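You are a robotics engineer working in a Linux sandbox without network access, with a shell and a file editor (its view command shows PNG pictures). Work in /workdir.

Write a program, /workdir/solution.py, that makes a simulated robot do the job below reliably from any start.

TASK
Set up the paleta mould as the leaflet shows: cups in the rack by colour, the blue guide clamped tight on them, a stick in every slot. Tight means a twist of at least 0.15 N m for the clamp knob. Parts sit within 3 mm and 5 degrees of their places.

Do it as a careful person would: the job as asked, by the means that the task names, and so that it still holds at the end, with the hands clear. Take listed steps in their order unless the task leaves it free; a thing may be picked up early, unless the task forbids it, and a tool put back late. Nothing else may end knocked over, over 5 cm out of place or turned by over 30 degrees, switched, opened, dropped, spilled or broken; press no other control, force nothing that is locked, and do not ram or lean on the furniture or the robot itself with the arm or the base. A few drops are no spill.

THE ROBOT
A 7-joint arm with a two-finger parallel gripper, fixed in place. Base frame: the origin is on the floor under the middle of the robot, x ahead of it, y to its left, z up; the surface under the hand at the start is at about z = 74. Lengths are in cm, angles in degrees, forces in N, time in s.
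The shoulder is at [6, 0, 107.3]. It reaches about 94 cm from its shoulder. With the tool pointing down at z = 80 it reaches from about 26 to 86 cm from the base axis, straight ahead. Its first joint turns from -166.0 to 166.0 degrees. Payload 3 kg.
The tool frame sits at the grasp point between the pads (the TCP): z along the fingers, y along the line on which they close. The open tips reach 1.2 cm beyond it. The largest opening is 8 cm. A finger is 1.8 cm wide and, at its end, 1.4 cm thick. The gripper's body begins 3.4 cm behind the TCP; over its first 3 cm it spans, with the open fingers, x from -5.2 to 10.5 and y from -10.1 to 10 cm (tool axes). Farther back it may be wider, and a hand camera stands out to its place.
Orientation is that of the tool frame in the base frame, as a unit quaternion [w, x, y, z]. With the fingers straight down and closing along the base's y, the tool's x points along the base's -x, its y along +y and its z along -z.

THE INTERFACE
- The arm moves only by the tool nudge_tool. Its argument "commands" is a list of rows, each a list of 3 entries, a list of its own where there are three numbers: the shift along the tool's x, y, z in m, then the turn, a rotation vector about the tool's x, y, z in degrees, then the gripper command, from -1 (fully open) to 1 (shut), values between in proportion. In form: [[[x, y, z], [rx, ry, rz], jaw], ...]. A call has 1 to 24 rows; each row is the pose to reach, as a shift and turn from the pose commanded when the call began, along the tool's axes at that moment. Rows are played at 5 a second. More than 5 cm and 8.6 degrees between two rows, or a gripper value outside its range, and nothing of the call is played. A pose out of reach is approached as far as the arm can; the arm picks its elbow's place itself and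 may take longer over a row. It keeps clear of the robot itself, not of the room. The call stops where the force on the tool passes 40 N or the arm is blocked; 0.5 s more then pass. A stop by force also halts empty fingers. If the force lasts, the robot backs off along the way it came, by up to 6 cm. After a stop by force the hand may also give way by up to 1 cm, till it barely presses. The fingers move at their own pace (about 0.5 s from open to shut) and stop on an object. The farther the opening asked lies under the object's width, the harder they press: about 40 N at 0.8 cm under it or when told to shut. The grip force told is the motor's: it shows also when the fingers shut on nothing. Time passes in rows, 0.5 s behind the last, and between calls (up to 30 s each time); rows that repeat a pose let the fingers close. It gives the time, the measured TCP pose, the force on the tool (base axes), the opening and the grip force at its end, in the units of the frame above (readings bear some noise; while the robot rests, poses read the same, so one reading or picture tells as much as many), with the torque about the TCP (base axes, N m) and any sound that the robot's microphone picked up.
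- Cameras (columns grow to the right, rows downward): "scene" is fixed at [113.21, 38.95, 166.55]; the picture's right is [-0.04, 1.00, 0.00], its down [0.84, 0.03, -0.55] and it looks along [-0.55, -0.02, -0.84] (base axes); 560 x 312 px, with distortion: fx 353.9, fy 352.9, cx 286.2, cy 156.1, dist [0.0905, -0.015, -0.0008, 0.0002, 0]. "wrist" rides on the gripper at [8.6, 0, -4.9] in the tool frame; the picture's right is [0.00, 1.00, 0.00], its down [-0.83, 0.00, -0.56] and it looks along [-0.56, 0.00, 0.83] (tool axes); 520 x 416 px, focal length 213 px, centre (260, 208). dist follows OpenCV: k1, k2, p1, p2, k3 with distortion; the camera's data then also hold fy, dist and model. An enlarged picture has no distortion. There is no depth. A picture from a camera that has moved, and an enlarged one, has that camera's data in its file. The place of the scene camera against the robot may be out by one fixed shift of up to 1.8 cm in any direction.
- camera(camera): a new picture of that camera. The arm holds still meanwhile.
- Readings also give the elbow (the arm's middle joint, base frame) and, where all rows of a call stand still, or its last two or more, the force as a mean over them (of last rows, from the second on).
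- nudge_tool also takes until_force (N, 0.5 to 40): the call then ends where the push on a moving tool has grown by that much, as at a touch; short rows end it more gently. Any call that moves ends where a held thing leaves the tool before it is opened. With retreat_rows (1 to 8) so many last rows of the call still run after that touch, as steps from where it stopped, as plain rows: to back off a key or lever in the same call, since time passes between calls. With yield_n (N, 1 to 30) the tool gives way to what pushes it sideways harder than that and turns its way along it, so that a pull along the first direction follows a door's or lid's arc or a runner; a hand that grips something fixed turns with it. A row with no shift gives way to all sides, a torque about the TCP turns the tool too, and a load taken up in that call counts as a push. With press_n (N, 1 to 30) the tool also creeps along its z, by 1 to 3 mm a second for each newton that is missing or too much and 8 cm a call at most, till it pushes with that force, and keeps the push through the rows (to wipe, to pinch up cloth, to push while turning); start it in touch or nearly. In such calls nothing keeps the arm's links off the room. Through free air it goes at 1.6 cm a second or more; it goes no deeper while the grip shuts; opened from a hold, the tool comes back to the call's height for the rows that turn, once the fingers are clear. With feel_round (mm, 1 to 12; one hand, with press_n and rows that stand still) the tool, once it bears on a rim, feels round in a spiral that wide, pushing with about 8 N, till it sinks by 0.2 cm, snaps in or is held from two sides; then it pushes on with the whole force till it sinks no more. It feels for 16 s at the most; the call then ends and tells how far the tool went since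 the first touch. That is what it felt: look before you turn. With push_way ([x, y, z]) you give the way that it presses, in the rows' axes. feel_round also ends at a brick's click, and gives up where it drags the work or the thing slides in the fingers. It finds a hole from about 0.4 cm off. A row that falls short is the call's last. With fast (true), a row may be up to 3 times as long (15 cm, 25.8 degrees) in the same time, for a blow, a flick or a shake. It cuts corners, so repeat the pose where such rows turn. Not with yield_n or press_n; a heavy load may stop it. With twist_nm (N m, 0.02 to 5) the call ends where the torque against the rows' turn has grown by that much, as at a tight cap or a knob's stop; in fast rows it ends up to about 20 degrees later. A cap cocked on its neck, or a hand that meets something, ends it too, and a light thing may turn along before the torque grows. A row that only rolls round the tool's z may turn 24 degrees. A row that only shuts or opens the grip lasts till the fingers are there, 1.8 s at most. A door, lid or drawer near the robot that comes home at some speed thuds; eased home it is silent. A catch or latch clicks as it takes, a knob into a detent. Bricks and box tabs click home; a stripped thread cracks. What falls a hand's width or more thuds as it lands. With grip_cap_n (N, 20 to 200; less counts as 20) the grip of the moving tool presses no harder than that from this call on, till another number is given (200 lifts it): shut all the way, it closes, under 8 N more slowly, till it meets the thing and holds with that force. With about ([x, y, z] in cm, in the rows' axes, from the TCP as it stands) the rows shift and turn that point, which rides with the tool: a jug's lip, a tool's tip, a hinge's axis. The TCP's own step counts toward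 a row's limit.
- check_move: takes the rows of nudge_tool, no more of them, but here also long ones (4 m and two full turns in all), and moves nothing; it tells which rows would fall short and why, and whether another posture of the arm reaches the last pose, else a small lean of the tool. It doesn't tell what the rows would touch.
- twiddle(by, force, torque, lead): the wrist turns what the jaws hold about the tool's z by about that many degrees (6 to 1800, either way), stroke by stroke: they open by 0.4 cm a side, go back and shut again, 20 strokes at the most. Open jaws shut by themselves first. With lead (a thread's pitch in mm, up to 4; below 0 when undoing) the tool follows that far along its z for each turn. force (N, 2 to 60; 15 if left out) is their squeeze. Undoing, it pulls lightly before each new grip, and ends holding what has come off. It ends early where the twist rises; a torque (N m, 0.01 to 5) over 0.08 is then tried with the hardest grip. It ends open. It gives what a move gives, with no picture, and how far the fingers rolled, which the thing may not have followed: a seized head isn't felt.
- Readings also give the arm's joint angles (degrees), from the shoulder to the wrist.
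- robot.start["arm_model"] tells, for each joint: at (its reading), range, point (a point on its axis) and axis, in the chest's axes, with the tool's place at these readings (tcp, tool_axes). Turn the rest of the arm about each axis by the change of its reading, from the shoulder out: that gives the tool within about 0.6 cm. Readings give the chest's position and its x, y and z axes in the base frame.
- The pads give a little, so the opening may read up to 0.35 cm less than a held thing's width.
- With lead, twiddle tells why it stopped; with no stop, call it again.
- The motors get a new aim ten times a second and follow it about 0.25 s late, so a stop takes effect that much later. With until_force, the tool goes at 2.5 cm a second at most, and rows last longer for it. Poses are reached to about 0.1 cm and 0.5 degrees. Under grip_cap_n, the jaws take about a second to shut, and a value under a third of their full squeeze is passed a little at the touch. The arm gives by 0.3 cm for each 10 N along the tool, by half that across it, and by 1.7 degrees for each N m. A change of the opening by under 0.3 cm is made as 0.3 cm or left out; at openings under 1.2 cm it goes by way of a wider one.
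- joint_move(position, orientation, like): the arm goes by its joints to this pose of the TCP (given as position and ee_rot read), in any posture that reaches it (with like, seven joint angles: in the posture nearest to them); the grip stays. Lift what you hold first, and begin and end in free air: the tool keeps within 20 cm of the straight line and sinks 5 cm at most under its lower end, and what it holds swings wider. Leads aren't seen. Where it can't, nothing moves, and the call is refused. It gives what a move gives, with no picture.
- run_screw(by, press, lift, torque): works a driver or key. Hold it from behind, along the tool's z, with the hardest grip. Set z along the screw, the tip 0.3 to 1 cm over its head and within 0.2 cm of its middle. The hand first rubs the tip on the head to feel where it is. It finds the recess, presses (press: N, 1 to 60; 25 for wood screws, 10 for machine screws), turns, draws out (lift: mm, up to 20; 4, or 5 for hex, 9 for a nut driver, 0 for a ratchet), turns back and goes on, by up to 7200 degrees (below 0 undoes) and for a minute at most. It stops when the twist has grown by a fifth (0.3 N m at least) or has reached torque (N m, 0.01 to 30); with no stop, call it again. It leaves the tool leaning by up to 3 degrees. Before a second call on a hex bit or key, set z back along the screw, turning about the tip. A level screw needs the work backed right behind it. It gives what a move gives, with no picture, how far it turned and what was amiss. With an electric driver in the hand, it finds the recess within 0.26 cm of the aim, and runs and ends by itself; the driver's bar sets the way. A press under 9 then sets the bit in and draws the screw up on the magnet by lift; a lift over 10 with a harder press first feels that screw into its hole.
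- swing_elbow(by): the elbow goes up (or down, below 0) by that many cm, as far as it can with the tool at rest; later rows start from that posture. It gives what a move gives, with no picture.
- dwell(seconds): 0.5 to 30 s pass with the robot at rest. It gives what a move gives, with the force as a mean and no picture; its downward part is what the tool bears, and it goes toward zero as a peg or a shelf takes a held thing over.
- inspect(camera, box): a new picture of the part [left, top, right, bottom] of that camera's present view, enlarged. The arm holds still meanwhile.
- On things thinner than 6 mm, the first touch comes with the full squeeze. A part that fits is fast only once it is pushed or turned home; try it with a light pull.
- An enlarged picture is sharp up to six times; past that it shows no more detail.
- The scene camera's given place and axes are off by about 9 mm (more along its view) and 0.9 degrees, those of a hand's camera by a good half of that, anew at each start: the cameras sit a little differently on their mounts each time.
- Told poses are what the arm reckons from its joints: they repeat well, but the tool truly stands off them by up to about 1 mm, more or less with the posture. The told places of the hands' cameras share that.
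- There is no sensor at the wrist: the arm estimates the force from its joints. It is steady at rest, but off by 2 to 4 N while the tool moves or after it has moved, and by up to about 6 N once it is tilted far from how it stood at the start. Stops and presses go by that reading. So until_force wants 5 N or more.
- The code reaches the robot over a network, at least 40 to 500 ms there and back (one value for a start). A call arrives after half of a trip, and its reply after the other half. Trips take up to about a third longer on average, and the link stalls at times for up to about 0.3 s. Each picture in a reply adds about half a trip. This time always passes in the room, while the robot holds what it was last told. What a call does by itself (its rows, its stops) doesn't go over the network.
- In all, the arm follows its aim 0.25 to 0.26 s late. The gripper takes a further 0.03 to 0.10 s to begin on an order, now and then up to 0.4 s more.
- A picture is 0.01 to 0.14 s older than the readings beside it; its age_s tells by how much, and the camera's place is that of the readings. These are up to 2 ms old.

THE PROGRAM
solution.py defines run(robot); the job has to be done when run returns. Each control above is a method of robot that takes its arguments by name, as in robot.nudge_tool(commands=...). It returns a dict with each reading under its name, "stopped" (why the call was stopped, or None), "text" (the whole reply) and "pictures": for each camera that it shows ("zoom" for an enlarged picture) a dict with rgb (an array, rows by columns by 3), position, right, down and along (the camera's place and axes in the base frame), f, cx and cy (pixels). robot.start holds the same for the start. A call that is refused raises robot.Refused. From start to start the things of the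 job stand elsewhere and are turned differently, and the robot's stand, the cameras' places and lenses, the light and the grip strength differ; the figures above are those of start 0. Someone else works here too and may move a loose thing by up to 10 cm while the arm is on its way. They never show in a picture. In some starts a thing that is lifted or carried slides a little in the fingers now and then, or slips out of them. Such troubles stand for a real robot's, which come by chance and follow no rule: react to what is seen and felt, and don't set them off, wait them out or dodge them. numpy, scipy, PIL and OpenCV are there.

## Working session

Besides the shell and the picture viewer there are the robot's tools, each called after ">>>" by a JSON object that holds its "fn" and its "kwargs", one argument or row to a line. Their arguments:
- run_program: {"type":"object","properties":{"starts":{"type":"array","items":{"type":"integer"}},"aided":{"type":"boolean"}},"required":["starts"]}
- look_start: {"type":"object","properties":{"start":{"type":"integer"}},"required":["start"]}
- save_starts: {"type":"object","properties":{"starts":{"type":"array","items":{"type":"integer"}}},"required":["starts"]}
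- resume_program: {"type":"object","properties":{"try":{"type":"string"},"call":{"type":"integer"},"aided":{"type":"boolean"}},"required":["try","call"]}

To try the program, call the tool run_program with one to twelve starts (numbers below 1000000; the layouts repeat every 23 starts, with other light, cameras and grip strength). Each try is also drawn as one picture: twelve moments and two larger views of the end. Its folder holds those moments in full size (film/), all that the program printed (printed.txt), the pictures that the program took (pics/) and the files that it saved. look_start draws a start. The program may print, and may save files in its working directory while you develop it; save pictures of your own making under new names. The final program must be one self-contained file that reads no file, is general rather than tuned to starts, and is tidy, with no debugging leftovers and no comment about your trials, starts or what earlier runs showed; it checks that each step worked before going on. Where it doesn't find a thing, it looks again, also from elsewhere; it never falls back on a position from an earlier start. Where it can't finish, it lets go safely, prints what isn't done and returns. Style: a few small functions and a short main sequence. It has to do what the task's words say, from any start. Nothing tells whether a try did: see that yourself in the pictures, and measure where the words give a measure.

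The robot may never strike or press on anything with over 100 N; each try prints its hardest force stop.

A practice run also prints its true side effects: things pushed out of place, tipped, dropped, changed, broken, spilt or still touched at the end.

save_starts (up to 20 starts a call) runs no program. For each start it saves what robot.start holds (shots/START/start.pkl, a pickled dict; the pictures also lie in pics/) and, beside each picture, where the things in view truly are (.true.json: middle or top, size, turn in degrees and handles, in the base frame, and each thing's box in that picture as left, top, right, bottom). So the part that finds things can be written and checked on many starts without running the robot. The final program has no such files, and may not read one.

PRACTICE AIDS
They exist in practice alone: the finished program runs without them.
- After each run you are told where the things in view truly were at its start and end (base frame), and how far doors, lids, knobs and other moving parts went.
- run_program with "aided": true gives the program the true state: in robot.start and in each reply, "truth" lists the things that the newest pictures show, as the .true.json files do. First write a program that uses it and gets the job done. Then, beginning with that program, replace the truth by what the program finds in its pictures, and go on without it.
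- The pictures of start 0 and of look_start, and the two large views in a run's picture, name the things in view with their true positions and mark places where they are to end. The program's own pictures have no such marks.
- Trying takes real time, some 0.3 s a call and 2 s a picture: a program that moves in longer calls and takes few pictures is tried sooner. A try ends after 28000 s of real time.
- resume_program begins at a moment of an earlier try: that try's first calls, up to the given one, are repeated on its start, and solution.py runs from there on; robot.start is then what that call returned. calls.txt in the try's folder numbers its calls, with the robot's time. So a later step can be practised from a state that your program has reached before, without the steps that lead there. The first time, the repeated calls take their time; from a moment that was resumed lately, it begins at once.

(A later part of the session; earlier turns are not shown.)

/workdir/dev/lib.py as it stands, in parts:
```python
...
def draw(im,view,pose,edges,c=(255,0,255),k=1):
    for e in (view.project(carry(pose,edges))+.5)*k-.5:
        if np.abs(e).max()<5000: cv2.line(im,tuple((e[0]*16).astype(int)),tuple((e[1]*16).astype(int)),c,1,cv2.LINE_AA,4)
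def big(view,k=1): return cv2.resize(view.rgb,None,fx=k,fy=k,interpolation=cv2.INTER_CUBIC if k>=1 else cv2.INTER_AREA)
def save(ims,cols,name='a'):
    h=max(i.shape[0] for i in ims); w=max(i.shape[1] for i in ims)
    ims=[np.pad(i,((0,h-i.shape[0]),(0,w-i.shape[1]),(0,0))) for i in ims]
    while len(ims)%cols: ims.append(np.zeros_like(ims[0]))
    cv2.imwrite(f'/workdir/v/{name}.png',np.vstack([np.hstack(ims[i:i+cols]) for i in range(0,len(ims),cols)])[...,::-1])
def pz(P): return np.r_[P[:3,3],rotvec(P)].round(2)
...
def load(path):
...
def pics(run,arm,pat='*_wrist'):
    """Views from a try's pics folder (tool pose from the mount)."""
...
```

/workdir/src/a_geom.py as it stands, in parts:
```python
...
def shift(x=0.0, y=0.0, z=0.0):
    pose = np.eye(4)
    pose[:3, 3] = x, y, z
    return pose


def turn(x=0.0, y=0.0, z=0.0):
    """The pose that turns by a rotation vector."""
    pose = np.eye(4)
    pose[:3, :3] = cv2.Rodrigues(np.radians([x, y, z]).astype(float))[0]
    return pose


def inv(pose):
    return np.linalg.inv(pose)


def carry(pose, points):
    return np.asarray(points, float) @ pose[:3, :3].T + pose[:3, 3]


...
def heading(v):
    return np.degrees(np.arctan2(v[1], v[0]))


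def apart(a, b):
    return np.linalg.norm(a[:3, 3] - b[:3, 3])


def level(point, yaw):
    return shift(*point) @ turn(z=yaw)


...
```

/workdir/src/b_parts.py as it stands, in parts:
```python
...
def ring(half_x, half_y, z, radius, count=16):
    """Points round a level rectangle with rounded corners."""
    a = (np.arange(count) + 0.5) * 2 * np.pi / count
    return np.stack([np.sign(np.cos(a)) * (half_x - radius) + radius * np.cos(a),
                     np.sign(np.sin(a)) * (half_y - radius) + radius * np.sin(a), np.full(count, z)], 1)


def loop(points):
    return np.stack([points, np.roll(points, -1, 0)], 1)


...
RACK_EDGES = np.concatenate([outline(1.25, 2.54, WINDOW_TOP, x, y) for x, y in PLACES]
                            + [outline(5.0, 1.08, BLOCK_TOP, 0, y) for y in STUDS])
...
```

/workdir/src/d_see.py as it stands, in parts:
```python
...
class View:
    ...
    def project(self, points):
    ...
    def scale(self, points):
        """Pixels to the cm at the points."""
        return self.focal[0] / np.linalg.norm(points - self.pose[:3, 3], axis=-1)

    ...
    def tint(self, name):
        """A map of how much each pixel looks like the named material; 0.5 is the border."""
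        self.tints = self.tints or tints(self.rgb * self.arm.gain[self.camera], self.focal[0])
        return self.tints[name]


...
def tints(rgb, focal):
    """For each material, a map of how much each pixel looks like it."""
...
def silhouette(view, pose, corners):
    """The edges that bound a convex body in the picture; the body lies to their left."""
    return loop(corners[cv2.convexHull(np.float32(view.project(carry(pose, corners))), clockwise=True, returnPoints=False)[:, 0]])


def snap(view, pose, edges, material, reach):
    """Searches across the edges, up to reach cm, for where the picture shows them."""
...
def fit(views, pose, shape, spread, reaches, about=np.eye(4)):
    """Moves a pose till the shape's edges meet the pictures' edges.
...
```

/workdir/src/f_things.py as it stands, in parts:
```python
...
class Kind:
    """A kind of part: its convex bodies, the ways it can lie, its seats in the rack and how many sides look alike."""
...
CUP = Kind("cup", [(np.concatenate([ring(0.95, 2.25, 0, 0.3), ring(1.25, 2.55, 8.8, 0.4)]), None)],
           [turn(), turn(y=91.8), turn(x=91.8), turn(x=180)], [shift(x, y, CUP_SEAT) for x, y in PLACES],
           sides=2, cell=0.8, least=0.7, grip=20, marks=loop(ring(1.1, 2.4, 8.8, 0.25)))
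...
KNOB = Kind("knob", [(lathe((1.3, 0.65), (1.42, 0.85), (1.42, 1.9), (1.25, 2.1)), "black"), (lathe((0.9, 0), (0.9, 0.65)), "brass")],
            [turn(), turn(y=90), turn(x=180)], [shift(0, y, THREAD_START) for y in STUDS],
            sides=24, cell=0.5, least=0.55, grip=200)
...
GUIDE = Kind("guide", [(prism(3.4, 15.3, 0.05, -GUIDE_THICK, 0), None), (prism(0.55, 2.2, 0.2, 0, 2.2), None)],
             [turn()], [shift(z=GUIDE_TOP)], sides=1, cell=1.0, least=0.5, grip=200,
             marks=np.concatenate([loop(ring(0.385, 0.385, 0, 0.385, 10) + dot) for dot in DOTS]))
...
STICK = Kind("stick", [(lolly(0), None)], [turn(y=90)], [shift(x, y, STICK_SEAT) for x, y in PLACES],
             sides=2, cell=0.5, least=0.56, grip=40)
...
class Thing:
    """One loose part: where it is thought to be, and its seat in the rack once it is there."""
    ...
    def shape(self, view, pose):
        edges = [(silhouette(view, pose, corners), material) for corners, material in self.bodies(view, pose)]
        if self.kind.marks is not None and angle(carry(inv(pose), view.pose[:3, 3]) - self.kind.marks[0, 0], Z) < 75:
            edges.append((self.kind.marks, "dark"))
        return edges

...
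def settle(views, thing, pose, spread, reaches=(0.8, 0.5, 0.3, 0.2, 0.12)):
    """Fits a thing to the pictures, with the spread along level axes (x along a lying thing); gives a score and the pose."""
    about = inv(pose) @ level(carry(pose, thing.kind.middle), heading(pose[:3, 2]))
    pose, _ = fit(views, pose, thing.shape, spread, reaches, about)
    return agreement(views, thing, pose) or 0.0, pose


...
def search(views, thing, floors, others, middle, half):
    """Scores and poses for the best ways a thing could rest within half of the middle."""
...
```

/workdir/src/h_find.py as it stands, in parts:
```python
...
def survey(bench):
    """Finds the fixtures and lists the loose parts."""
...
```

View /workdir/v/a.png

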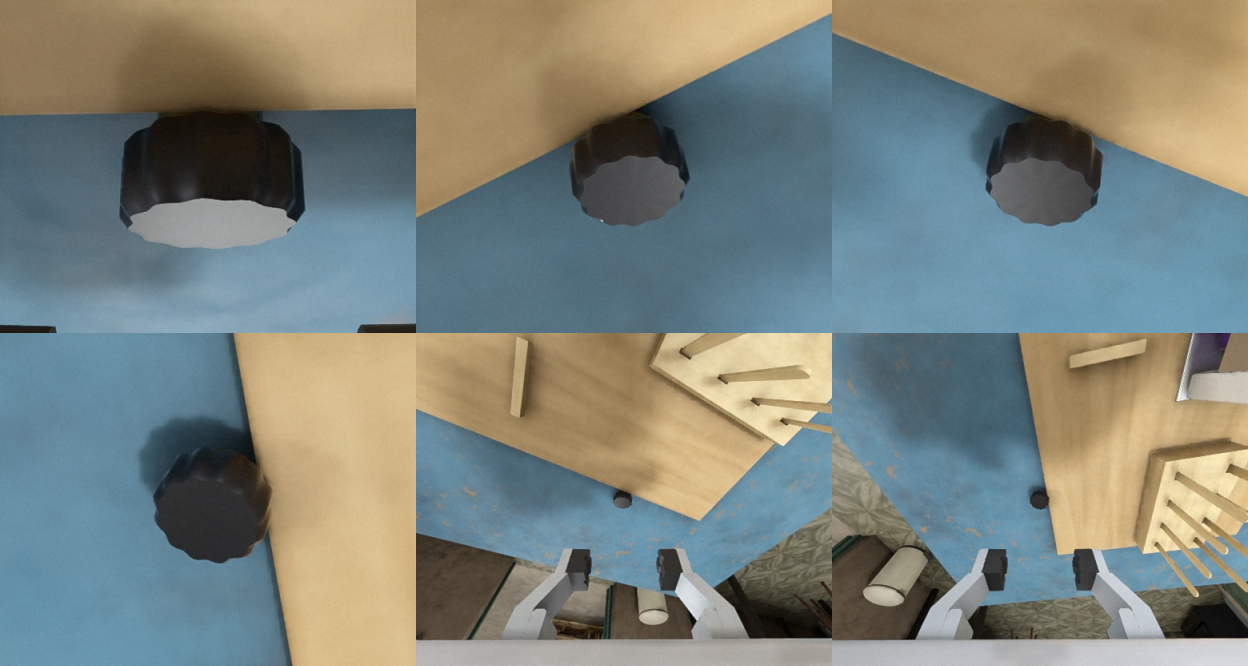

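```bash
cd /workdir && sed -n '52,104p' runs/028_start14/out.txt | cut -c1-200
```

```text
[140] lower False [ 0.01  0.01 -0.02 -0.11  0.   -0.24] [ 1.4 -1.3  2.6]
[141] grip 2.42 [ 0.01  0.01 -0.03 -0.    0.   -0.24]
[144] load yellow cup 0.96 0.6 [-0.07  0.    0.1   0.28 -0.07 -0.25] 2.42
[150] load yellow cup 0.82 0.66 [-0.06  0.02  0.03 -0.27  0.06  0.03] 2.42
[151] sight 0.56 [-0.06  0.04  0.1 ]
[154] lower False [-0.    0.04  0.14  0.01 -0.01  0.06] [0.7 0.2 1.3]
[158] seated yellow cup True 0.85 [-0.01  0.02 -0.2   0.01 -0.04 -0.11]
[158] plan red cup 0.64 [ 12.65 -38.46  -0.03   0.     0.    41.53] hold [  -0.     -0.12    8.39 -120.95  120.95   12.71] 2.5 stop [-2.6 -9.3  0.5  0.   0.   0. ]
[164] hover red cup 0.97 [ 0.04 -0.22 -0.01 -0.    0.   -4.66]
[166] lower False [ 0.05 -0.04 -0.06  0.37  0.02 -0.19] [-0.4 -2.   0.4]
[167] grip 2.43 [ 0.04 -0.05 -0.06  0.37  0.02 -0.19]
[170] load red cup 0.97 0.76 [-0.44  0.01  0.21 -0.68  0.58  0.07] 2.43
[175] load red cup 0.98 0.76 [ 0.09 -0.    0.02 -1.01 -0.14 -1.06] 2.42
[176] sight 0.38 [0.02 0.02 0.38]
[185] RACK 0.58 [ 0.08 -0.03  0.    0.    0.   -0.34]
[190] load red cup 0.98 0.8 [ 0.    0.   -0.01 -0.06 -0.1  -0.3 ] 2.42
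[192] lower True [-1.19 -0.19 -5.36 -0.02  0.4  -0.28] [0.1 0.  4. ]
[195] load red cup 0.98 0.77 [ 0.01  0.02  0.05  0.81 -0.84  0.32] 2.43
[196] sight 0.51 [-0.01  0.25 -0.19]
[198] lower True [-1.06 -0.01 -5.33  0.12  0.15  0.38] [ 0.2 -1.7  3.1]
[201] load red cup 0.98 0.79 [ 0.05 -0.01  0.05  0.2  -1.23  0.17] 2.43
[202] sight 0.35 [-0.02 -0.23  0.14]
[204] lower True [-1.   -0.08 -5.37  0.16 -0.04 -0.02] [-0.5 -1.   2.6]
[207] load red cup 0.98 0.79 [-0.01  0.    0.01  0.17 -0.5  -0.04] 2.43
[208] sight 0.36 [-0.07 -0.25  0.23]
[210] lower True [-0.94 -0.08 -5.27  0.11  0.14 -0.04] [ 0.9 -1.8  3.2]
[213] load red cup 0.98 0.52 [ 0.04 -0.    0.03  0.   -1.29 -0.  ] 2.42
[214] sight 0.44 [-0.01 -0.25  0.55]
[216] lower True [-0.75  0.05 -5.2   0.4   0.12  0.01] [ 0.6 -0.2  3.7]
[219] load red cup 0.97 0.76 [-0.08  0.01 -0.08  0.11  2.61 -0.15] 2.42
[220] sight 0.41 [-0.01  0.01 -0.18]
[222] lower True [-1.07  0.   -5.32  0.17 -0.15  0.01] [-1.7 -0.8  3. ]
[225] load red cup 0.97 0.6 [ 0.04 -0.    0.04  0.04 -1.25  0.08] 2.42
[226] sight 0.49 [-0.03  0.26  0.07]
[228] lower True [-0.9   0.05 -5.37  0.08 -0.01 -0.17] [-1.2 -1.5  3.7]
[231] load red cup 0.97 0.79 [-0.01  0.   -0.02  0.38  0.35 -0.16] 2.42
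[232] sight 0.37 [-0.11 -0.22  0.08]
[234] lower True [-1.01 -0.03 -5.32 -0.08  0.    0.18] [-0.1 -0.7  2.1]
[237] load red cup 0.98 0.55 [ 0.04 -0.01  0.04 -0.15 -1.97  0.14] 2.42
[238] sight 0.47 [ 0.02 -0.3  -0.19]
[240] lower True [-0.69  0.03 -5.43 -0.01  0.1   0.12] [ 0.4 -0.7  3.1]
[243] load red cup 0.98 0.59 [-0.03  0.   -0.05  0.31  0.64  0.  ] 2.42
[244] sight 0.34 [-0.03  0.   -0.05]
[246] lower True [-0.81 -0.02 -5.4  -0.28 -0.06  0.16] [ 0.  -0.8  3.4]
[249] load red cup 0.97 0.68 [-0.02  0.01 -0.02  0.43  0.46  0.04] 2.42
[250] sight 0.45 [-0.01  0.05  0.01]
[260] RACK 0.57 [ 0.04 -0.03  0.    0.    0.   -0.17]
[260] TROUBLE the red cup would not go into its place [   6.09    0.08   24.69   -0.15 -157.86   -0.17] 2.42
[265] lower True [-0.02  0.01 -0.22  0.01 -0.2  -0.07] [ 1.9 -2.1  1.3]
[280] seek red 7 0.95 [-19.93  42.11  -1.35   0.     0.   -42.31]
[280] plan red cup 0.53 [-19.93  42.11  -1.35   0.     0.   -42.31] hold [  -0.     -0.      8.4  -127.28  127.28    0.  ] 2.5 stop [-2.6 -9.3  0.5  0.   0.   0. ]
[285] hover red cup 0.95 [ 0.02  0.08 -0.02  0.    0.    0.21]
[287] lower False [-0.   -0.07  0.   -0.07  0.15  0.  ] [-0.2 -1.8  3.2]
```

```bash
cd /workdir && sed -n '143,162p;286,316p' runs/028_start14/out.txt | cut -c1-260
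```

```text
[413] lower False [ 0.02  0.    0.18  0.09  0.1  -0.17] [-1.2 -0.6  1.7]
[417] down 0.96 [-0.23 -0.   -0.1   0.    0.   -1.4 ]
[417] plan green cup 0.61 [  3.78 -33.83  -0.1    0.     0.   -30.4 ] hold [  -0.     -0.      8.4  -127.28  127.28    0.  ] 2.5 stop [ 2.6  3.1  0.5  0.   0.  -0. ]
[424] hover green cup 0.94 [-0.02  0.04 -0.02  0.    0.    1.41]
[426] lower False [-0.02  0.03 -0.03  0.06  0.22 -0.21] [ 1.5 -0.8  2.6]
[427] grip 2.42 [-0.02  0.03 -0.03  0.06  0.22 -0.21]
[430] load green cup 0.96 0.69 [-0.07 -0.03  0.09 -0.15 -0.09  0.23] 2.42
[436] load green cup 0.97 0.64 [-0.24 -0.05  0.15 -0.15 -1.14  0.02] 2.42
[437] sight 0.58 [-0.02 -0.08 -0.02]
[439] lower True [ 0.11  0.01 -5.27  0.05  0.26  0.07] [ 0.5 -0.5  3.7]
[442] load green cup 0.97 0.65 [ 0.03  0.   -0.01  0.14  0.49  0.23] 2.42
[443] sight 0.5 [0.02 0.02 0.  ]
[445] lower True [ 0.04  0.01 -5.3  -0.03 -0.17  0.07] [ 0.5 -0.1  3.5]
[448] load green cup 0.97 0.64 [-0.02 -0.   -0.01 -0.11  0.02  0.01] 2.42
[449] sight 0.63 [ 0.   -0.01  0.05]
[451]   ! nudge_tool t=585.1 stopped in row 4: the force on the tool passed its limit at 40 N (the readings are from af {} [2.54, 59.36, 89.71] [90.9, 21.3, 2.3, 117.3, 0.3, 41.7, 92.4] 2.42
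[451] lower True [ 0.12 -0.06 -5.36  0.08  0.31  0.13] [ 0.1 -0.9  2.2]
[454] load green cup 0.97 0.64 [ 0.01 -0.   -0.    0.02 -0.13  0.03] 2.42
[455] sight 0.45 [-0.03 -0.    0.  ]
[457] lower True [ 0.12  0.02 -5.35  0.21 -0.39  0.17] [-0.2 -1.4  3.7]
[775] lower False [ 0.06 -0.05  0.13  0.38  0.09  0.13] [ 1.5 -1.   2.3]
[779] down 0.76 [-0.    0.03 -0.28 -0.54  0.    0.  ]
[788] seek knob 7 0.77 [-1.19  6.91 11.34 -5.45 89.88  5.45]
[788] plan knob 2.52 [-1.19  6.91 11.34 -5.45 89.88  5.45] hold [ -0.39   0.     1.86   0.   140.     0.  ] 2.8 stop [  0.   -14.2   10.75   0.     0.     0.  ]
[793] hover knob 0.89 [ 0.   -0.05 -0.03  0.06  0.    0.  ]
[795] lower False [-0.03 -0.02  0.02  0.01  0.02  0.22] [1.6 0.9 3.9]
[796] grip 2.64 [-0.03 -0.02  0.02  0.01  0.02  0.22]
[799] load knob 0.93 0.85 [ 0.12 -0.02 -0.01  0.19 -2.45 -0.02] 2.64
[805] load knob 0.78 0.76 [-0.12  0.01  0.07 -0.17  0.48  0.09] 2.64
[807] sight 0.48 [ 0.02 -0.09  0.12]
[809] lower True [-0.39 -0.   -0.66 -0.02  0.1  -0.01] [ 3.3 -0.4  1.2]
[810]   ! nudge_tool t=1135.3 stopped in row 3: it sank and bears again, or is held from two sides; the commanded pose i {} [20.28, 56.81, 87.79] [43.1, 23.0, 33.2, 128.1, 70.0, 16.4, -114.2] 2.64
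[810] felt [ 0.33  0.05 -0.06  0.12 -0.09  0.06]
[814] seated knob True 0.72 [ 0.05  0.1  -0.04 -0.17  0.66  0.09]
[817] sight 0.82 [-0.    0.01  0.15]
[819] lower False [ 0.11 -0.07 -0.08  0.2   0.3   0.25] [ 2.3 -0.5  3.1]
[820] twiddle None 1020.0 [20.21 56.98 87.39] [ 78.5  22.6  -2.6 119.5   2.8  37.7 118.2]
[821] twiddle None 542.0 [20.22 56.98 87.36] [132.2  41.6 -59.5 116.7  48.7  49.9 118.7]
[822]   ! twiddle t=1291.6 the arm has no room for the strokes {} [20.22, 56.97, 87.35] [132.2, 41.6, -59.5, 116.7, 48.8, 49.9, 119.1] 2.83
[822] twiddle the arm has no room for the strokes 0.0 [20.22 56.97 87.35] [132.2  41.6 -59.5 116.7  48.8  49.9 119.1]
[823]   ! twiddle t=1309.3 the arm has no room for the strokes {} [20.22, 56.97, 87.35] [132.2, 41.6, -59.5, 116.7, 48.8, 49.9, 119.0] 2.83
[823] twiddle the arm has no room for the strokes 0.0 [20.22 56.97 87.35] [132.2  41.6 -59.5 116.7  48.8  49.9 119. ]
[824]   ! nudge_tool t=1310.6 None {'out of reach, approached as far as the arm can': "row 1 (row 1: the arm would meet the robot's body; short by 2.5 cm and 0.0 degrees)"} [20.22, 56.97, 87.35] [132.2, 41.6, -59.5, 116.7, 48.8, 49.9, 119.0] 2.86
[826]   ! nudge_tool t=1312.8 None {'out of reach, approached as far as the arm can': "row 1 (row 1: the arm would meet the robot's body; short by 2.0 cm and 0.0 degrees)"} [20.22, 56.97, 87.35] [132.2, 41.6, -59.5, 116.7, 48.8, 49.9, 119.0] 4.06
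[830] sight 0.77 [0.02 0.02 0.02]
[832] lower False [-0.01  0.03 -0.01 -0.    0.   -0.14] [ 1.1 -2.   2.9]
[833] twiddle the twist at the wrist rose to the torque asked for 619.0 [20.22 56.99 87.5 ] [ 69.9  22.8   6.2 119.   -3.6  38.7  24.6]
[835] knob height -0.08 0.4
[836] CHECKPOINT knobs
[851] pocket 0.63 [ 0.03  0.17 -0.02  0.13 -2.15  0.21]
[851] pocket 0.61 [ 0.02  0.18 -0.05  0.11 -2.09  1.4 ]
```

```bash
cd /workdir && ls runs/028_start14/pics | sed -n '1,6p'; python3 - <<'E'
import sys; sys.path.insert(0,'/workdir/dev')
from lib import *
L=load('runs/028_start14/log.pkl')
K={k.name:k for k in (CUP,KNOB,GUIDE,STICK)}
ims=[]
for v in L['loads']:
    if v.n in (190,195,207,436,442,448):
        im=big(v,1); P=v.tool@v.held[2]
        draw(im,v,P,silhouette(v,P,CUP.corners)); draw(im,v,L['rack'],RACK_EDGES,(0,255,255))
        ims.append(cv2.resize(im,None,fx=.8,fy=.8,interpolation=cv2.INTER_AREA))
        for n,T in L['truths']:
            if n==v.n:
                for t in T:
                    if 'cup' in t['name'] and t['middle'][2]>84: print(n,t['name'],t['middle'],t.get('turn'),carry(P,CUP.middle),heading(P[:3,1]))
                    if 'rack' in t['name']: print(n,t['middle'],t.get('turn'),pz(L['rack']))
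save(ims,3)
E
```

```text
000_scene.json
000_scene.png
000_wrist.json
000_wrist.png
002_scene.json
002_scene.pngTraceback (most recent call last):
  File "<stdin>", line 14, in <module>
KeyError: 'middle'
```

View /workdir/v/a.png

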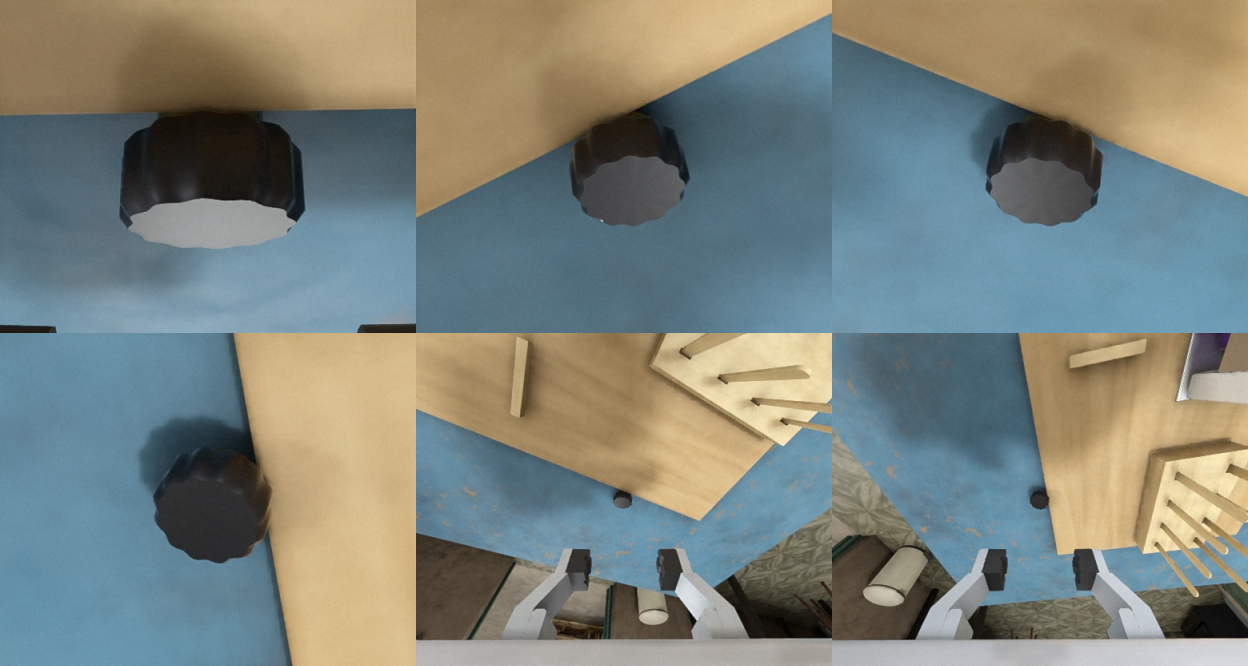

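```bash
cd /workdir && cat > dev/o30.py <<'E'
import sys; sys.path.insert(0,'/workdir/dev')
from lib import *
L=load(sys.argv[1]+'/log.pkl'); ns=eval(sys.argv[2])
K={k.name:k for k in (CUP,KNOB,GUIDE,STICK)}
ims=[]
for v in L['loads']:
    if v.n in ns:
        im=big(v,1); P=v.tool@v.held[2]; k=K[v.held[0]]
        for c,_ in k.bodies: draw(im,v,P,silhouette(v,P,c))
        draw(im,v,L['rack'],RACK_EDGES,(0,255,255))
        ims.append(cv2.resize(im,None,fx=.8,fy=.8,interpolation=cv2.INTER_AREA))
        for n,T in L['truths']:
            if n==v.n:
                for t in T:
                    m=[x for kk,x in t.items() if isinstance(x,list) and len(x)==3 and kk.startswith(('middle','top','centre','at','pos'))]
                    if k.name in t['name'] and m and np.linalg.norm(m[0]-carry(P,k.middle))<3: print(n,{a:b for a,b in t.items() if 'box' not in a},carry(P,k.middle),round(heading(P[:3,1]),1))
save(ims,3)
E
python3 dev/o30.py runs/028_start14 "(190,195,207,436,442,448)"
```

```text
190 {'name': 'red paleta cup', 'centre': [15.1, 54.4, 90.3], 'size': [5.1, 2.5, 8.8], 'yaw': -1.0, 'tilt': 1, 'foot_top_z': [85.9, 94.8]} [15.26 54.37 90.1 ] -0.1
195 {'name': 'red paleta cup', 'centre': [15.0, 54.4, 87.3], 'size': [5.1, 2.5, 8.8], 'yaw': -1.0, 'tilt': 1, 'foot_top_z': [82.9, 91.7]} [15.12 54.37 87.08] 0.2
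207 {'name': 'red paleta cup', 'centre': [14.8, 54.0, 87.3], 'size': [5.1, 2.5, 8.8], 'yaw': -1.0, 'tilt': 1, 'foot_top_z': [82.9, 91.8]} [14.93 53.94 86.99] -0.3
436 {'name': 'green paleta cup', 'centre': [2.6, 59.6, 90.3], 'size': [5.1, 2.5, 8.8], 'yaw': 180.0, 'tilt': 1, 'foot_top_z': [85.9, 94.7]} [ 2.79 59.55 90.08] -0.1
442 {'name': 'green paleta cup', 'centre': [2.4, 59.7, 87.3], 'size': [5.1, 2.5, 8.8], 'yaw': 180.0, 'tilt': 2, 'foot_top_z': [82.8, 91.7]} [ 2.85 59.57 86.86] -0.2
448 {'name': 'green paleta cup', 'centre': [2.5, 59.7, 87.3], 'size': [5.1, 2.5, 8.8], 'yaw': -180.0, 'tilt': 1, 'foot_top_z': [82.8, 91.7]} [ 2.87 59.56 86.88] -0.1
```

View /workdir/v/a.png

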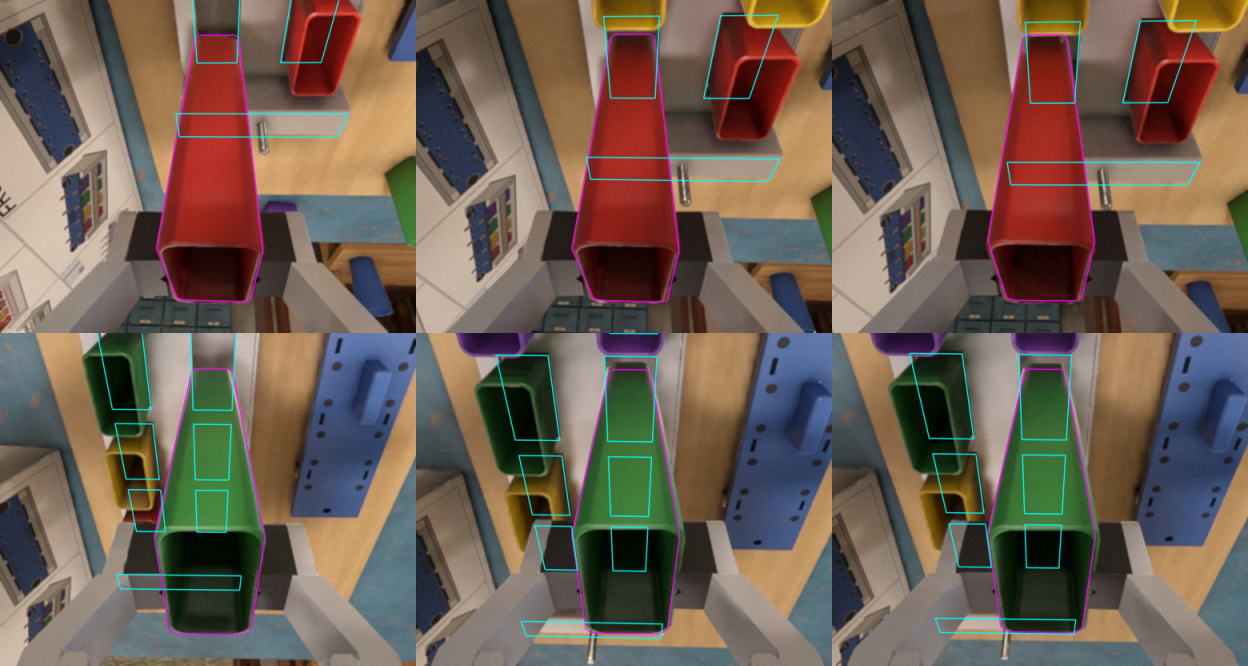

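```bash
cd /workdir && cat > dev/o31.py <<'E'
import sys; sys.path.insert(0,'/workdir/dev')
from lib import *
K={k.name:k for k in (CUP,KNOB,GUIDE,STICK)}
for run in sys.argv[2:]:
    L=load(f'runs/{run}/log.pkl'); TT=dict(L['truths']); rows=[]
    for v in L['loads']:
        if v.held[0]!='cup' or v.n not in TT: continue
        th=Thing(CUP,v.held[1]); P=v.tool@v.held[2]
        if P[2,2]<.95: continue
        T=[t for t in TT[v.n] if 'cup' in t['name'] and np.linalg.norm(t['centre']-carry(P,CUP.middle))<2]
        if not T: continue
        out=[]
        for spread in eval(sys.argv[1]):
            Q,share=fit([v],P,th.shape,spread,(0.3,0.35,0.22,0.15,0.1),inv(P)@v.tool)
            e=v.tool[:3,:3].T@(carry(Q,CUP.middle)-T[0]['centre'])
            out+=[*e,carry(inv(v.tool)@Q,(0,0,8.4))[1],share]
        rows.append(out)
    rows=np.array(rows); print(run,len(rows),pz(L['skew']['wrist'])); print(' mean',rows.mean(0)); print(' sd  ',rows.std(0))
E
python3 dev/o31.py "[(0.5,0.03,0.5,1,6,1),(0.5,0.3,0.5,1,6,1)]" 028_start14 028_start12 028_start20; head -3 runs/028_start14/out.txt | cut -c1-300
```

```text
028_start14 60 [ 0.05  0.16  0.01 -0.23 -0.52  0.08]
 mean [-0.26 -0.05  0.31 -0.02  0.64 -0.26 -0.05  0.31 -0.02  0.64]
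 sd   [0.15 0.06 0.09 0.05 0.09 0.14 0.06 0.09 0.05 0.08]
028_start12 18 [-0.04  0.23 -0.64  0.05  0.31 -0.03]
 mean [-0.1   0.04  0.14  0.02  0.63 -0.1   0.04  0.14  0.03  0.64]
 sd   [0.08 0.05 0.1  0.02 0.06 0.09 0.05 0.09 0.03 0.05]
028_start20 25 [-0.1   0.42  1.06  0.01  0.   -0.05]
 mean [-0.13  0.01  0.16  0.02  0.63 -0.13  0.02  0.16  0.03  0.64]
 sd   [0.15 0.09 0.43 0.04 0.09 0.15 0.1  0.42 0.05 0.1 ]
[30] board [ 5.85 57.07 75.2   0.    0.   89.83] rack [-0.09 -0.13  0.    0.    0.    0.14] 0.6 skew [ 0.05  0.16  0.01 -0.23 -0.52  0.08] leaflet [-13.89 -29.55  -1.2    0.     0.    -3.54] holder [ 2.38 29.55  0.    0.    0.    0.11]
[30] guide [14.01  0.05  1.89  0.    0.   -0.03]
[30] seek red 32 0.91 [ 12.82 -38.35  -0.03   0.     0.    41.85]
```

```bash
cd /workdir && cat > dev/o32.py <<'E'
import sys; sys.path.insert(0,'/workdir/dev')
from lib import *
import lib
# edge residuals of the held cup at its true pose (centre from truth), by side
for run in sys.argv[1:]:
    L=load(f'runs/{run}/log.pkl'); TT=dict(L['truths']); res={}
    for v in L['loads']:
        if v.held[0]!='cup' or v.n not in TT: continue
        th=Thing(CUP,v.held[1]); P=v.tool@v.held[2]
        if P[2,2]<.95 or abs(v.held[2][0,1])<.9: continue
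        T=[t for t in TT[v.n] if 'cup' in t['name'] and np.linalg.norm(t['centre']-carry(P,CUP.middle))<2]
        if not T or T[0].get('tilt',0)>1: continue
        Q=shift(*(T[0]['centre']-carry(P,CUP.middle)))@P
        for g in (0.5,1,2.2):
            v.tint('any'); v.tints['any']=(cv2.GaussianBlur(np.float32(v.rgb*v.arm.gain['wrist']),(0,0),.7)/255)**g*(1 if g<2 else 2)
            for edges,mat in th.shape(v,Q):
                pts,found,normal,strength,_=snap(v,Q,edges,mat,0.2)
                r=((found-v.project(carry(Q,pts)))*normal).sum(1)/v.scale(carry(Q,pts))
                side=np.abs(normal[:,0])>.8
                for nm,m in (('side-lo',side&(pts[:,2]<4)),('side-hi',side&(pts[:,2]>4)),('up',normal[:,1]<-.8),('dn',normal[:,1]>.8)):
                    m=m&(strength>.4)
                    if m.sum()>1: res.setdefault((g,mat=='dark',nm),[]).append(np.mean(r[m]))
    print(run)
    for g in (0.5,1,2.2): print(' ',g,' '.join('%s%s %.3f(%d)'%('rim-' if k[1] else '',k[2],np.median(x),len(x)) for k,x in sorted(res.items()) if k[0]==g))
E
python3 dev/o32.py 028_start14 028_start12 028_start20 021_start6 021_start10
```

```text
028_start14
  0.5 dn -0.048(50) side-hi -0.041(53) side-lo -0.047(53) up -0.002(53) rim-dn -0.181(41) rim-side-hi -0.017(43) rim-up 0.069(43)
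  1 dn -0.043(50) side-hi -0.035(53) side-lo -0.044(53) up 0.001(52) rim-dn -0.180(41) rim-side-hi -0.004(43) rim-up 0.083(43)
  2.2 dn -0.051(49) side-hi -0.029(53) side-lo -0.040(53) up 0.013(52) rim-dn -0.167(43) rim-side-hi 0.023(43) rim-up 0.101(41)
028_start12
  0.5 dn -0.174(15) side-hi -0.028(16) side-lo -0.002(16) up -0.022(15) rim-dn -0.121(16) rim-side-hi 0.020(16) rim-up 0.086(16)
  1 dn -0.151(15) side-hi -0.022(16) side-lo 0.002(16) up -0.020(16) rim-dn -0.114(16) rim-side-hi 0.027(16) rim-up 0.089(16)
  2.2 dn -0.146(15) side-hi -0.013(16) side-lo 0.009(16) up -0.014(16) rim-dn -0.101(16) rim-side-hi 0.053(16) rim-up 0.104(16)
028_start20
  0.5 dn 0.001(18) side-hi -0.045(22) side-lo -0.027(22) up -0.008(21) rim-dn -0.144(16) rim-side-hi -0.016(16) rim-up 0.114(16)
  1 dn -0.004(20) side-hi -0.043(22) side-lo -0.018(22) up -0.004(21) rim-dn -0.141(16) rim-side-hi 0.010(16) rim-up 0.119(16)
  2.2 dn -0.014(19) side-hi -0.039(22) side-lo -0.001(22) up 0.001(21) rim-dn -0.128(16) rim-side-hi 0.018(16) rim-up 0.131(16)Traceback (most recent call last):
  File "/workdir/dev/o32.py", line 8, in <module>
    if v.held[0]!='cup' or v.n not in TT: continue
       ^^^^^^
AttributeError: 'View' object has no attribute 'held'
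```

```bash
cd /workdir && cat > dev/o33.py <<'E'
import sys; sys.path.insert(0,'/workdir/dev')
from lib import *
def cupkind(dx,dy,mx,my):
    return Kind("cup", [(np.concatenate([ring(0.95+dx, 2.25+dy, 0, 0.3), ring(1.25+dx, 2.55+dy, 8.8, 0.4)]), None)],[turn()],[],sides=2, cell=0.8, least=0.7, grip=20, marks=loop(ring(mx, my, 8.8, 0.25)))
variants=eval(sys.argv[1])
for run in sys.argv[2:]:
    L=load(f'runs/{run}/log.pkl'); TT=dict(L['truths']); print(run)
    for var in variants:
      kd=cupkind(*var); H=[];D=[]
      for v in L['hovers']:
        if v.n not in TT: continue
        T=[t for t in TT[v.n] if 'cup' in t['name'] and t.get('tilt',0)==0 and np.linalg.norm((t['centre']-v.tool[:3,3])[:2])<1.5]
        if not T: continue
        t=T[0]; th=Thing(kd,t['name'].split()[0]); z=75.2 if t['centre'][2]>79 else 74.0
        P=level((*t['centre'][:2],z),t['yaw']+90)
        s,Q=settle([v],th,P,(0.7,0.7,0.03,0,0,10))
        d=level((0,0,0),heading(v.tool[:3,1])+90)[:3,:3].T@(Q[:3,3]-P[:3,3]); H.append([*d,s])
      for v in L['loads']:
        if v.held[0]!='cup' or v.n not in TT: continue
        th=Thing(kd,v.held[1]); P=v.tool@v.held[2]
        T=[t for t in TT[v.n] if 'cup' in t['name'] and np.linalg.norm(t['centre']-carry(P,CUP.middle))<2]
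        if P[2,2]<.95 or not T or T[0].get('tilt',0)>1: continue
        P=shift(*(T[0]['centre']-carry(P,CUP.middle)))@P; F=level(v.tool[:3,3],heading(v.tool[:3,1])+90); row=[]
        for sx in (0,.5):
            Q,share=fit([v],P,th.shape,(sx,0.03,0.5,1,6,1),(0.3,0.35,0.22,0.15,0.1),inv(P)@F)
            e=F[:3,:3].T@(carry(Q,CUP.middle)-T[0]['centre']); row+=[e[0],e[2],share]
        D.append(row)
      print('  ',var,'hover',len(H),np.mean(H,0),np.std(H,0)[:2],'load',len(D),np.mean(D,0))
E
python3 dev/o33.py "[(0,0,1.1,2.4),(-.03,0,1.1,2.4),(-.03,-.05,1.1,2.35),(-.03,-.1,1.1,2.3)]" 028_start14 028_start12 028_start20
```

```text
028_start14
   (0, 0, 1.1, 2.4) hover 12 [ 0.08 -0.02 -0.02  0.94] [0.06 0.02] load 55 [-0.02 -0.16  0.56 -0.23 -0.27  0.6 ]
   (-0.03, 0, 1.1, 2.4) hover 12 [ 0.12 -0.01 -0.02  0.95] [0.06 0.02] load 55 [ 0.01 -0.15  0.61 -0.09 -0.22  0.59]
   (-0.03, -0.05, 1.1, 2.35) hover 12 [ 0.15 -0.01 -0.01  0.95] [0.06 0.02] load 55 [ 0.01 -0.15  0.6  -0.04 -0.19  0.61]
   (-0.03, -0.1, 1.1, 2.3) hover 12 [ 0.19 -0.01 -0.    0.96] [0.06 0.02] load 55 [ 0.01 -0.15  0.58 -0.   -0.17  0.61]
028_start12
   (0, 0, 1.1, 2.4) hover 9 [ 0.04  0.01 -0.02  0.95] [0.05 0.02] load 16 [-0.03 -0.11  0.59 -0.09 -0.16  0.63]
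   (-0.03, 0, 1.1, 2.4) hover 9 [0.08 0.01 0.   0.96] [0.04 0.02] load 16 [ 0.02 -0.1   0.57  0.04 -0.09  0.62]
   (-0.03, -0.05, 1.1, 2.35) hover 9 [0.13 0.02 0.   0.96] [0.04 0.03] load 16 [-0.01 -0.11  0.53  0.1  -0.05  0.64]
   (-0.03, -0.1, 1.1, 2.3) hover 9 [0.14 0.02 0.01 0.96] [0.03 0.03] load 16 [ 0.03 -0.07  0.51  0.16 -0.01  0.66]
028_start20
   (0, 0, 1.1, 2.4) hover 9 [ 0.06 -0.04 -0.03  0.94] [0.05 0.05] load 22 [-0.05 -0.21  0.57 -0.14 -0.24  0.63]
   (-0.03, 0, 1.1, 2.4) hover 9 [ 0.13 -0.03 -0.01  0.95] [0.04 0.05] load 22 [-0.02 -0.2   0.58 -0.03 -0.2   0.62]
   (-0.03, -0.05, 1.1, 2.35) hover 9 [ 0.16 -0.03 -0.01  0.95] [0.04 0.05] load 22 [-0.01 -0.19  0.55  0.03 -0.17  0.63]
   (-0.03, -0.1, 1.1, 2.3) hover 9 [ 0.2  -0.03 -0.    0.95] [0.04 0.05] load 22 [ 0.01 -0.17  0.52  0.08 -0.15  0.64]
```

```bash
cd /workdir && for s in 12 14 20; do grep -E "\] sight [0-9]" runs/028_start$s/out.txt | sed 's/ sight / /; s/\[\([0-9]*\)\] /\1:/; s/  */ /g' | tr '\n' ' ' | cut -c1-1500; echo; echo; done
```

```text
43:0.71 [-0.09 -0.02 0.01] 68:0.76 [-0.01 0.02 0.03] 74:0.83 [-0.01 -0.03 -0.06] 98:0.77 [ 0.04 -0.02 0.1 ] 123:0.52 [-0.09 0.02 0.65] 149:0.74 [ 0.11 -0.02 -0.83] 202:0.45 [-0.02 0.01 0.27] 237:0.56 [ 0.03 0.02 -0.35] 318:0.57 [0.05 0.12 0.2 ] 344:0.53 [-0.07 -0.22 -0.14] 379:0.87 [-0.01 -0.03 0.19] 389:0.93 [0.02 0.01 0.12] 


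48:0.73 [-0.01 0.02 -0.05] 73:0.44 [0.02 0.05 0.31] 99:0.67 [-0.01 -0.12 -0.26] 125:0.5 [0.01 0.05 0.22] 151:0.56 [-0.06 0.04 0.1 ] 176:0.38 [0.02 0.02 0.38] 196:0.51 [-0.01 0.25 -0.19] 202:0.35 [-0.02 -0.23 0.14] 208:0.36 [-0.07 -0.25 0.23] 214:0.44 [-0.01 -0.25 0.55] 220:0.41 [-0.01 0.01 -0.18] 226:0.49 [-0.03 0.26 0.07] 232:0.37 [-0.11 -0.22 0.08] 238:0.47 [ 0.02 -0.3 -0.19] 244:0.34 [-0.03 0. -0.05] 250:0.45 [-0.01 0.05 0.01] 298:0.42 [ 0.03 0.04 -0.01] 386:0.63 [-0.02 0.02 -0.05] 437:0.58 [-0.02 -0.08 -0.02] 443:0.5 [0.02 0.02 0. ] 449:0.63 [ 0. -0.01 0.05] 455:0.45 [-0.03 -0. 0. ] 461:0.73 [ 0.01 -0.01 -0.43] 467:0.51 [-0. 0.02 0.26] 473:0.5 [ 0.03 -0.02 0.04] 479:0.61 [-0.05 0. 0.12] 485:0.53 [ 0.07 0. -0.06] 491:0.49 [-0.03 -0. -0.22] 497:0.76 [-0.04 -0.01 0.04] 540:0.6 [ 0.01 -0.03 0.07] 546:0.5 [-0.01 0.01 -0.36] 552:0.47 [-0.01 -0.02 0.05] 558:0.54 [-0.05 -0.01 0.08] 564:0.72 [ 0.04 0.02 -0.27] 570:0.62 [ 0.03 -0.02 0.47] 576:0.53 [-0.02 0.01 -0.07] 582:0.64 [-0.03 0.01 0.04] 588:0.6 [ 0.01 -0.02 -0.49] 594:0.49 [-0.03 0.03 0.22] 600:0.82 [ 0.02 -0. -0.23] 645:0.6 [ 0.04 -0.03 0.2 ] 651:0.49 [ 0. -0.01 -0.29] 657:0.47 [-0.07 0.03 -0.09] 663:0.53 [-0.05 -0.01 0.09] 669:0.59 [ 0.09 -0.01 -0.11] 693:0.48 [-0.03 -0.11 -0.12] 728:0.78 [-0.02 0.04 -0.02] 738:0.68 [-0.05 0.06 -0.01] 807:0.48 [ 0.02 -0.09 0.12] 817:0.82 [-0. 0.01 0.15] 830:0.77 [0.02 0.02 0.02] 863:0.67 [-0.01 0.03 -0.03] 888:0.58 [ 0.01 0.09 -0.19] 916:0.73 [-0.04 -0. -0.12] 938:0.72 [ 0.11 -0.07 -0.1 ] 9


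86:0.57 [-0.09 -0.03 0.01] 111:0.62 [0.06 0.04 0.07] 139:0.55 [ 0.02 -0.01 0.03] 166:0.54 [-0. -0.05 -0.09] 194:0.55 [0.02 0. 0.24] 221:0.77 [-0.03 -0.02 -0.3 ] 303:0.73 [-0.04 -0.02 -0.05] 309:0.55 [-0. 0.01 -0.28] 315:0.42 [-0.02 0. -0.46] 321:0.54 [0.02 0.03 0.31] 327:0.56 [-0.03 -0.04 -0.13] 361:0.64 [0.12 0.22 0.1 ] 367:0.51 [-0.01 0.1 -0.05] 373:0.51 [ 0.01 -0. -0.28] 379:0.57 [-0.02 0.01 0.16] 385:0.45 [ 0.01 -0.03 0.36] 409:0.46 [-0.13 -0.06 0.42] 444:0.89 [ 0.01 -0.04 -0.11] 453:0.96 [ 0.1 -0.02 -0.03] 
```

```bash
cd /workdir && cat > dev/o34.py <<'E'
import sys,re; sys.path.insert(0,'/workdir/dev')
from lib import *
for run in sys.argv[1:]:
    L=load(f'runs/{run}/log.pkl'); cp=pickle.load(open(f'runs/{run}/survey.cp','rb')); rack=cp['bench']['rack']; txt=open(f'runs/{run}/out.txt').read()
    end=int(re.search(r'\[(\d+)\] CHECKPOINT cups',txt)[1]); out=[]
    print(run,pz(rack),[(n,t.get('centre') or t.get('top'),t['yaw']) for n,T in L['truths'] for t in T if 'rack' in t['name']][::12])
    for n in [int(x) for x in re.findall(r'\[(\d+)\] sight [0-9]',txt) if int(x)<end][::2]:
        v=pics(run,L['arm'],'%03d_wrist'%n)[0]
        p,s=fit([v],rack,rack_shape,(0.3,0.3,0,0,0,0.5),(0.6,0.4,0.25,0.15,0.1)); p2,s2=fit([v],rack,rack_shape,(0.02,0.02,0,0,0,0.03),(0.15,0.1))
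        s3=fit([v],rack@shift(0,.35),rack_shape,(0.02,0.02,0,0,0,0.03),(0.15,0.1))[1]; s4=fit([v],rack@shift(.35),rack_shape,(0.02,0.02,0,0,0,0.03),(0.15,0.1))[1]
        print('  ',n,'%.2f'%s,pz(inv(rack)@p)[[0,1,5]],'stay %.2f'%s2,pz(inv(rack)@p2)[[0,1,5]],'off %.2f %.2f'%(s3,s4))
E
python3 dev/o34.py 028_start14 028_start20
```

```text
028_start14 [ 5.98 56.98 75.2   0.    0.   89.96] [(60, [6.0, 57.0, 81.0], -180.0), (143, [6.0, 57.0, 81.0], -180.0), (202, [6.0, 57.0, 81.0], -180.0), (226, [6.0, 57.0, 81.0], -180.0), (250, [6.0, 57.0, 81.0], -180.0), (436, [6.0, 57.0, 81.0], -180.0), (460, [6.0, 57.0, 81.0], -180.0), (484, [6.0, 57.0, 81.0], -180.0), (545, [6.0, 57.0, 81.0], -180.0), (569, [6.0, 57.0, 81.0], -180.0), (593, [6.0, 57.0, 81.0], -180.0), (656, [6.0, 57.0, 81.0], -180.0), (756, [5.9, 57.0, 81.0], -180.0)]Traceback (most recent call last):
  File "/workdir/dev/o34.py", line 8, in <module>
    v=pics(run,L['arm'],'%03d_wrist'%n)[0]
      ~~~~~~~~~~~~~~~~~~~~~~~~~~~~~~~~~^^^
IndexError: list index out of range
```

```bash
cd /workdir && ls runs/028_start14/pics | wc -l; ls runs/028_start14/pics | grep png | tr '\n' ' ' | cut -c1-900; echo; sed -n '44,52p' runs/028_start14/calls.txt
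```

```text
830
000_scene.png 000_wrist.png 002_scene.png 006_wrist.png 007_zoom.png 011_wrist.png 012_zoom.png 015_wrist.png 016_zoom.png 018_wrist.png 019_zoom.png 022_wrist.png 026_wrist.png 027_zoom.png 029_wrist.png 032_wrist.png 034_wrist.png 035_scene.png 036_zoom.png 042_wrist.png 043_zoom.png 049_wrist.png 050_zoom.png 056_wrist.png 057_zoom.png 058_wrist.png 065_wrist.png 066_zoom.png 073_wrist.png 074_zoom.png 080_wrist.png 081_zoom.png 086_wrist.png 087_zoom.png 088_wrist.png 095_wrist.png 096_zoom.png 1001_wrist.png 1002_zoom.png 1008_wrist.png 1009_zoom.png 1019_wrist.png 1020_wrist.png 1021_zoom.png 1023_wrist.png 1024_zoom.png 1026_wrist.png 1028_zoom.png 102_wrist.png 1034_wrist.png 1035_zoom.png 103_zoom.png 1046_wrist.png 1047_wrist.png 1048_zoom.png 1050_wrist.png 1051_zoom.png 1053_wrist.png 1054_zoom.png 1060_wrist.png 1061_zoom.png 1071_wrist.png 1072_wrist.png 1073_zoom.png 1075_

44 79.5 s swing_elbow
45 80.4 s nudge_tool
46 80.5 s camera
47 80.6 s inspect
48 80.7 s camera
49 81.8 s nudge_tool
50 87.1 s nudge_tool
51 88.1 s nudge_tool
52 89.4 s nudge_tool
```

```bash
cd /workdir && python3 - <<'E'
s=open('dev/o34.py').read()
s=s.replace("    print(run,pz(rack),[(n,t.get('centre') or t.get('top'),t['yaw']) for n,T in L['truths'] for t in T if 'rack' in t['name']][::12])","    print(run,pz(rack)); V=pics(run,L['arm'])")
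s=s.replace("v=pics(run,L['arm'],'%03d_wrist'%n)[0]","z=[x for x in L['loads'] if x.n==n-1][0]; v=min(V,key=lambda w:apart(w.told,z.told))")
open('dev/o34.py','w').write(s)
E
python3 dev/o34.py 028_start14 028_start20
```

```text
028_start14 [ 5.98 56.98 75.2   0.    0.   89.96]
   48 0.72 [-0.01  0.02  0.09] stay 0.72 [-0.01  0.01  0.  ] off 0.50 0.23
   99 0.65 [-0.02 -0.1  -0.04] stay 0.60 [-0.01  0.   -0.  ] off 0.44 0.18
   151 0.60 [-0.06  0.05  0.33] stay 0.57 [-0.02  0.02 -0.  ] off 0.41 0.26
   196 0.40 [-0.02  0.02  0.08] stay 0.34 [-0.    0.01 -0.  ] off 0.49 0.13
   208 0.50 [-0.02  0.3  -0.32] stay 0.29 [-0.01  0.01 -0.  ] off 0.45 0.13
   220 0.37 [0.01 0.03 0.06] stay 0.32 [0.01 0.01 0.  ] off 0.46 0.14
   232 0.53 [ 0.01  0.24 -0.3 ] stay 0.33 [-0.01  0.   -0.  ] off 0.42 0.13
   244 0.30 [-0.02 -0.02  0.09] stay 0.32 [-0. -0. -0.] off 0.46 0.18
   298 0.44 [0.06 0.03 0.11] stay 0.44 [0.01 0.   0.  ] off 0.26 0.21
   437 0.58 [ 0.01 -0.03 -0.03] stay 0.59 [ 0.   -0.02 -0.  ] off 0.27 0.37
   449 0.62 [ 0.01 -0.01 -0.01] stay 0.57 [ 0.   -0.01 -0.  ] off 0.30 0.42
   461 0.69 [ 0.01 -0.03 -0.39] stay 0.58 [ 0.   -0.03 -0.  ] off 0.26 0.42
   473 0.49 [ 0.02 -0.03 -0.01] stay 0.46 [ 0.   -0.02  0.  ] off 0.24 0.32
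   485 0.52 [ 0.06 -0.03 -0.18] stay 0.49 [ 0.   -0.02  0.  ] off 0.27 0.36
   497 0.68 [ 0.02 -0.03 -0.13] stay 0.69 [-0.   -0.03 -0.  ] off 0.36 0.48
   546 0.50 [ 0.03 -0.01 -0.33] stay 0.50 [-0.   -0.01  0.  ] off 0.25 0.35
   558 0.51 [-0.01 -0.03 -0.09] stay 0.53 [ 0.01 -0.03 -0.  ] off 0.25 0.37
   570 0.62 [ 0.04 -0.04  0.08] stay 0.59 [ 0.01 -0.03  0.  ] off 0.27 0.42
   582 0.64 [-0.01 -0.02  0.02] stay 0.64 [-0.01 -0.02  0.  ] off 0.28 0.42
   594 0.44 [ 0.01 -0.   -0.06] stay 0.45 [ 0.01 -0.   -0.  ] off 0.25 0.33
   645 0.61 [ 0.09 -0.02  0.2 ] stay 0.57 [ 0.01 -0.01 -0.  ] off 0.19 0.29
   657 0.45 [ 0.03  0.   -0.15] stay 0.49 [ 0.  0. -0.] off 0.27 0.37
   669 0.59 [ 0.07 -0.02 -0.22] stay 0.57 [ 0.01 -0.02 -0.  ] off 0.27 0.36
028_start20 [51.58 36.01 75.2   0.    0.   44.91]
   86 0.57 [-0.09 -0.03  0.01] stay 0.54 [-0.05 -0.    0.01] off 0.35 0.22
   139 0.55 [-0.01 -0.    0.1 ] stay 0.56 [-0.  0.  0.] off 0.41 0.35
   194 0.56 [-0.01 -0.06  0.28] stay 0.51 [-0.01 -0.02  0.01] off 0.31 0.19
   303 0.74 [-0.06 -0.08 -0.09] stay 0.71 [-0.01 -0.07  0.  ] off 0.45 0.53
   315 0.49 [ 0.03 -0.11  0.53] stay 0.27 [-0.01  0.    0.  ] off 0.22 0.14
   327 0.55 [-0.07 -0.07 -0.18] stay 0.40 [-0.02 -0.    0.  ] off 0.25 0.31
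   367 0.50 [ 0.02  0.24 -0.02] stay 0.32 [0. 0. 0.] off 0.45 0.04
   379 0.59 [-0.01  0.24 -0.03] stay 0.33 [0. 0. 0.] off 0.56 0.06
```

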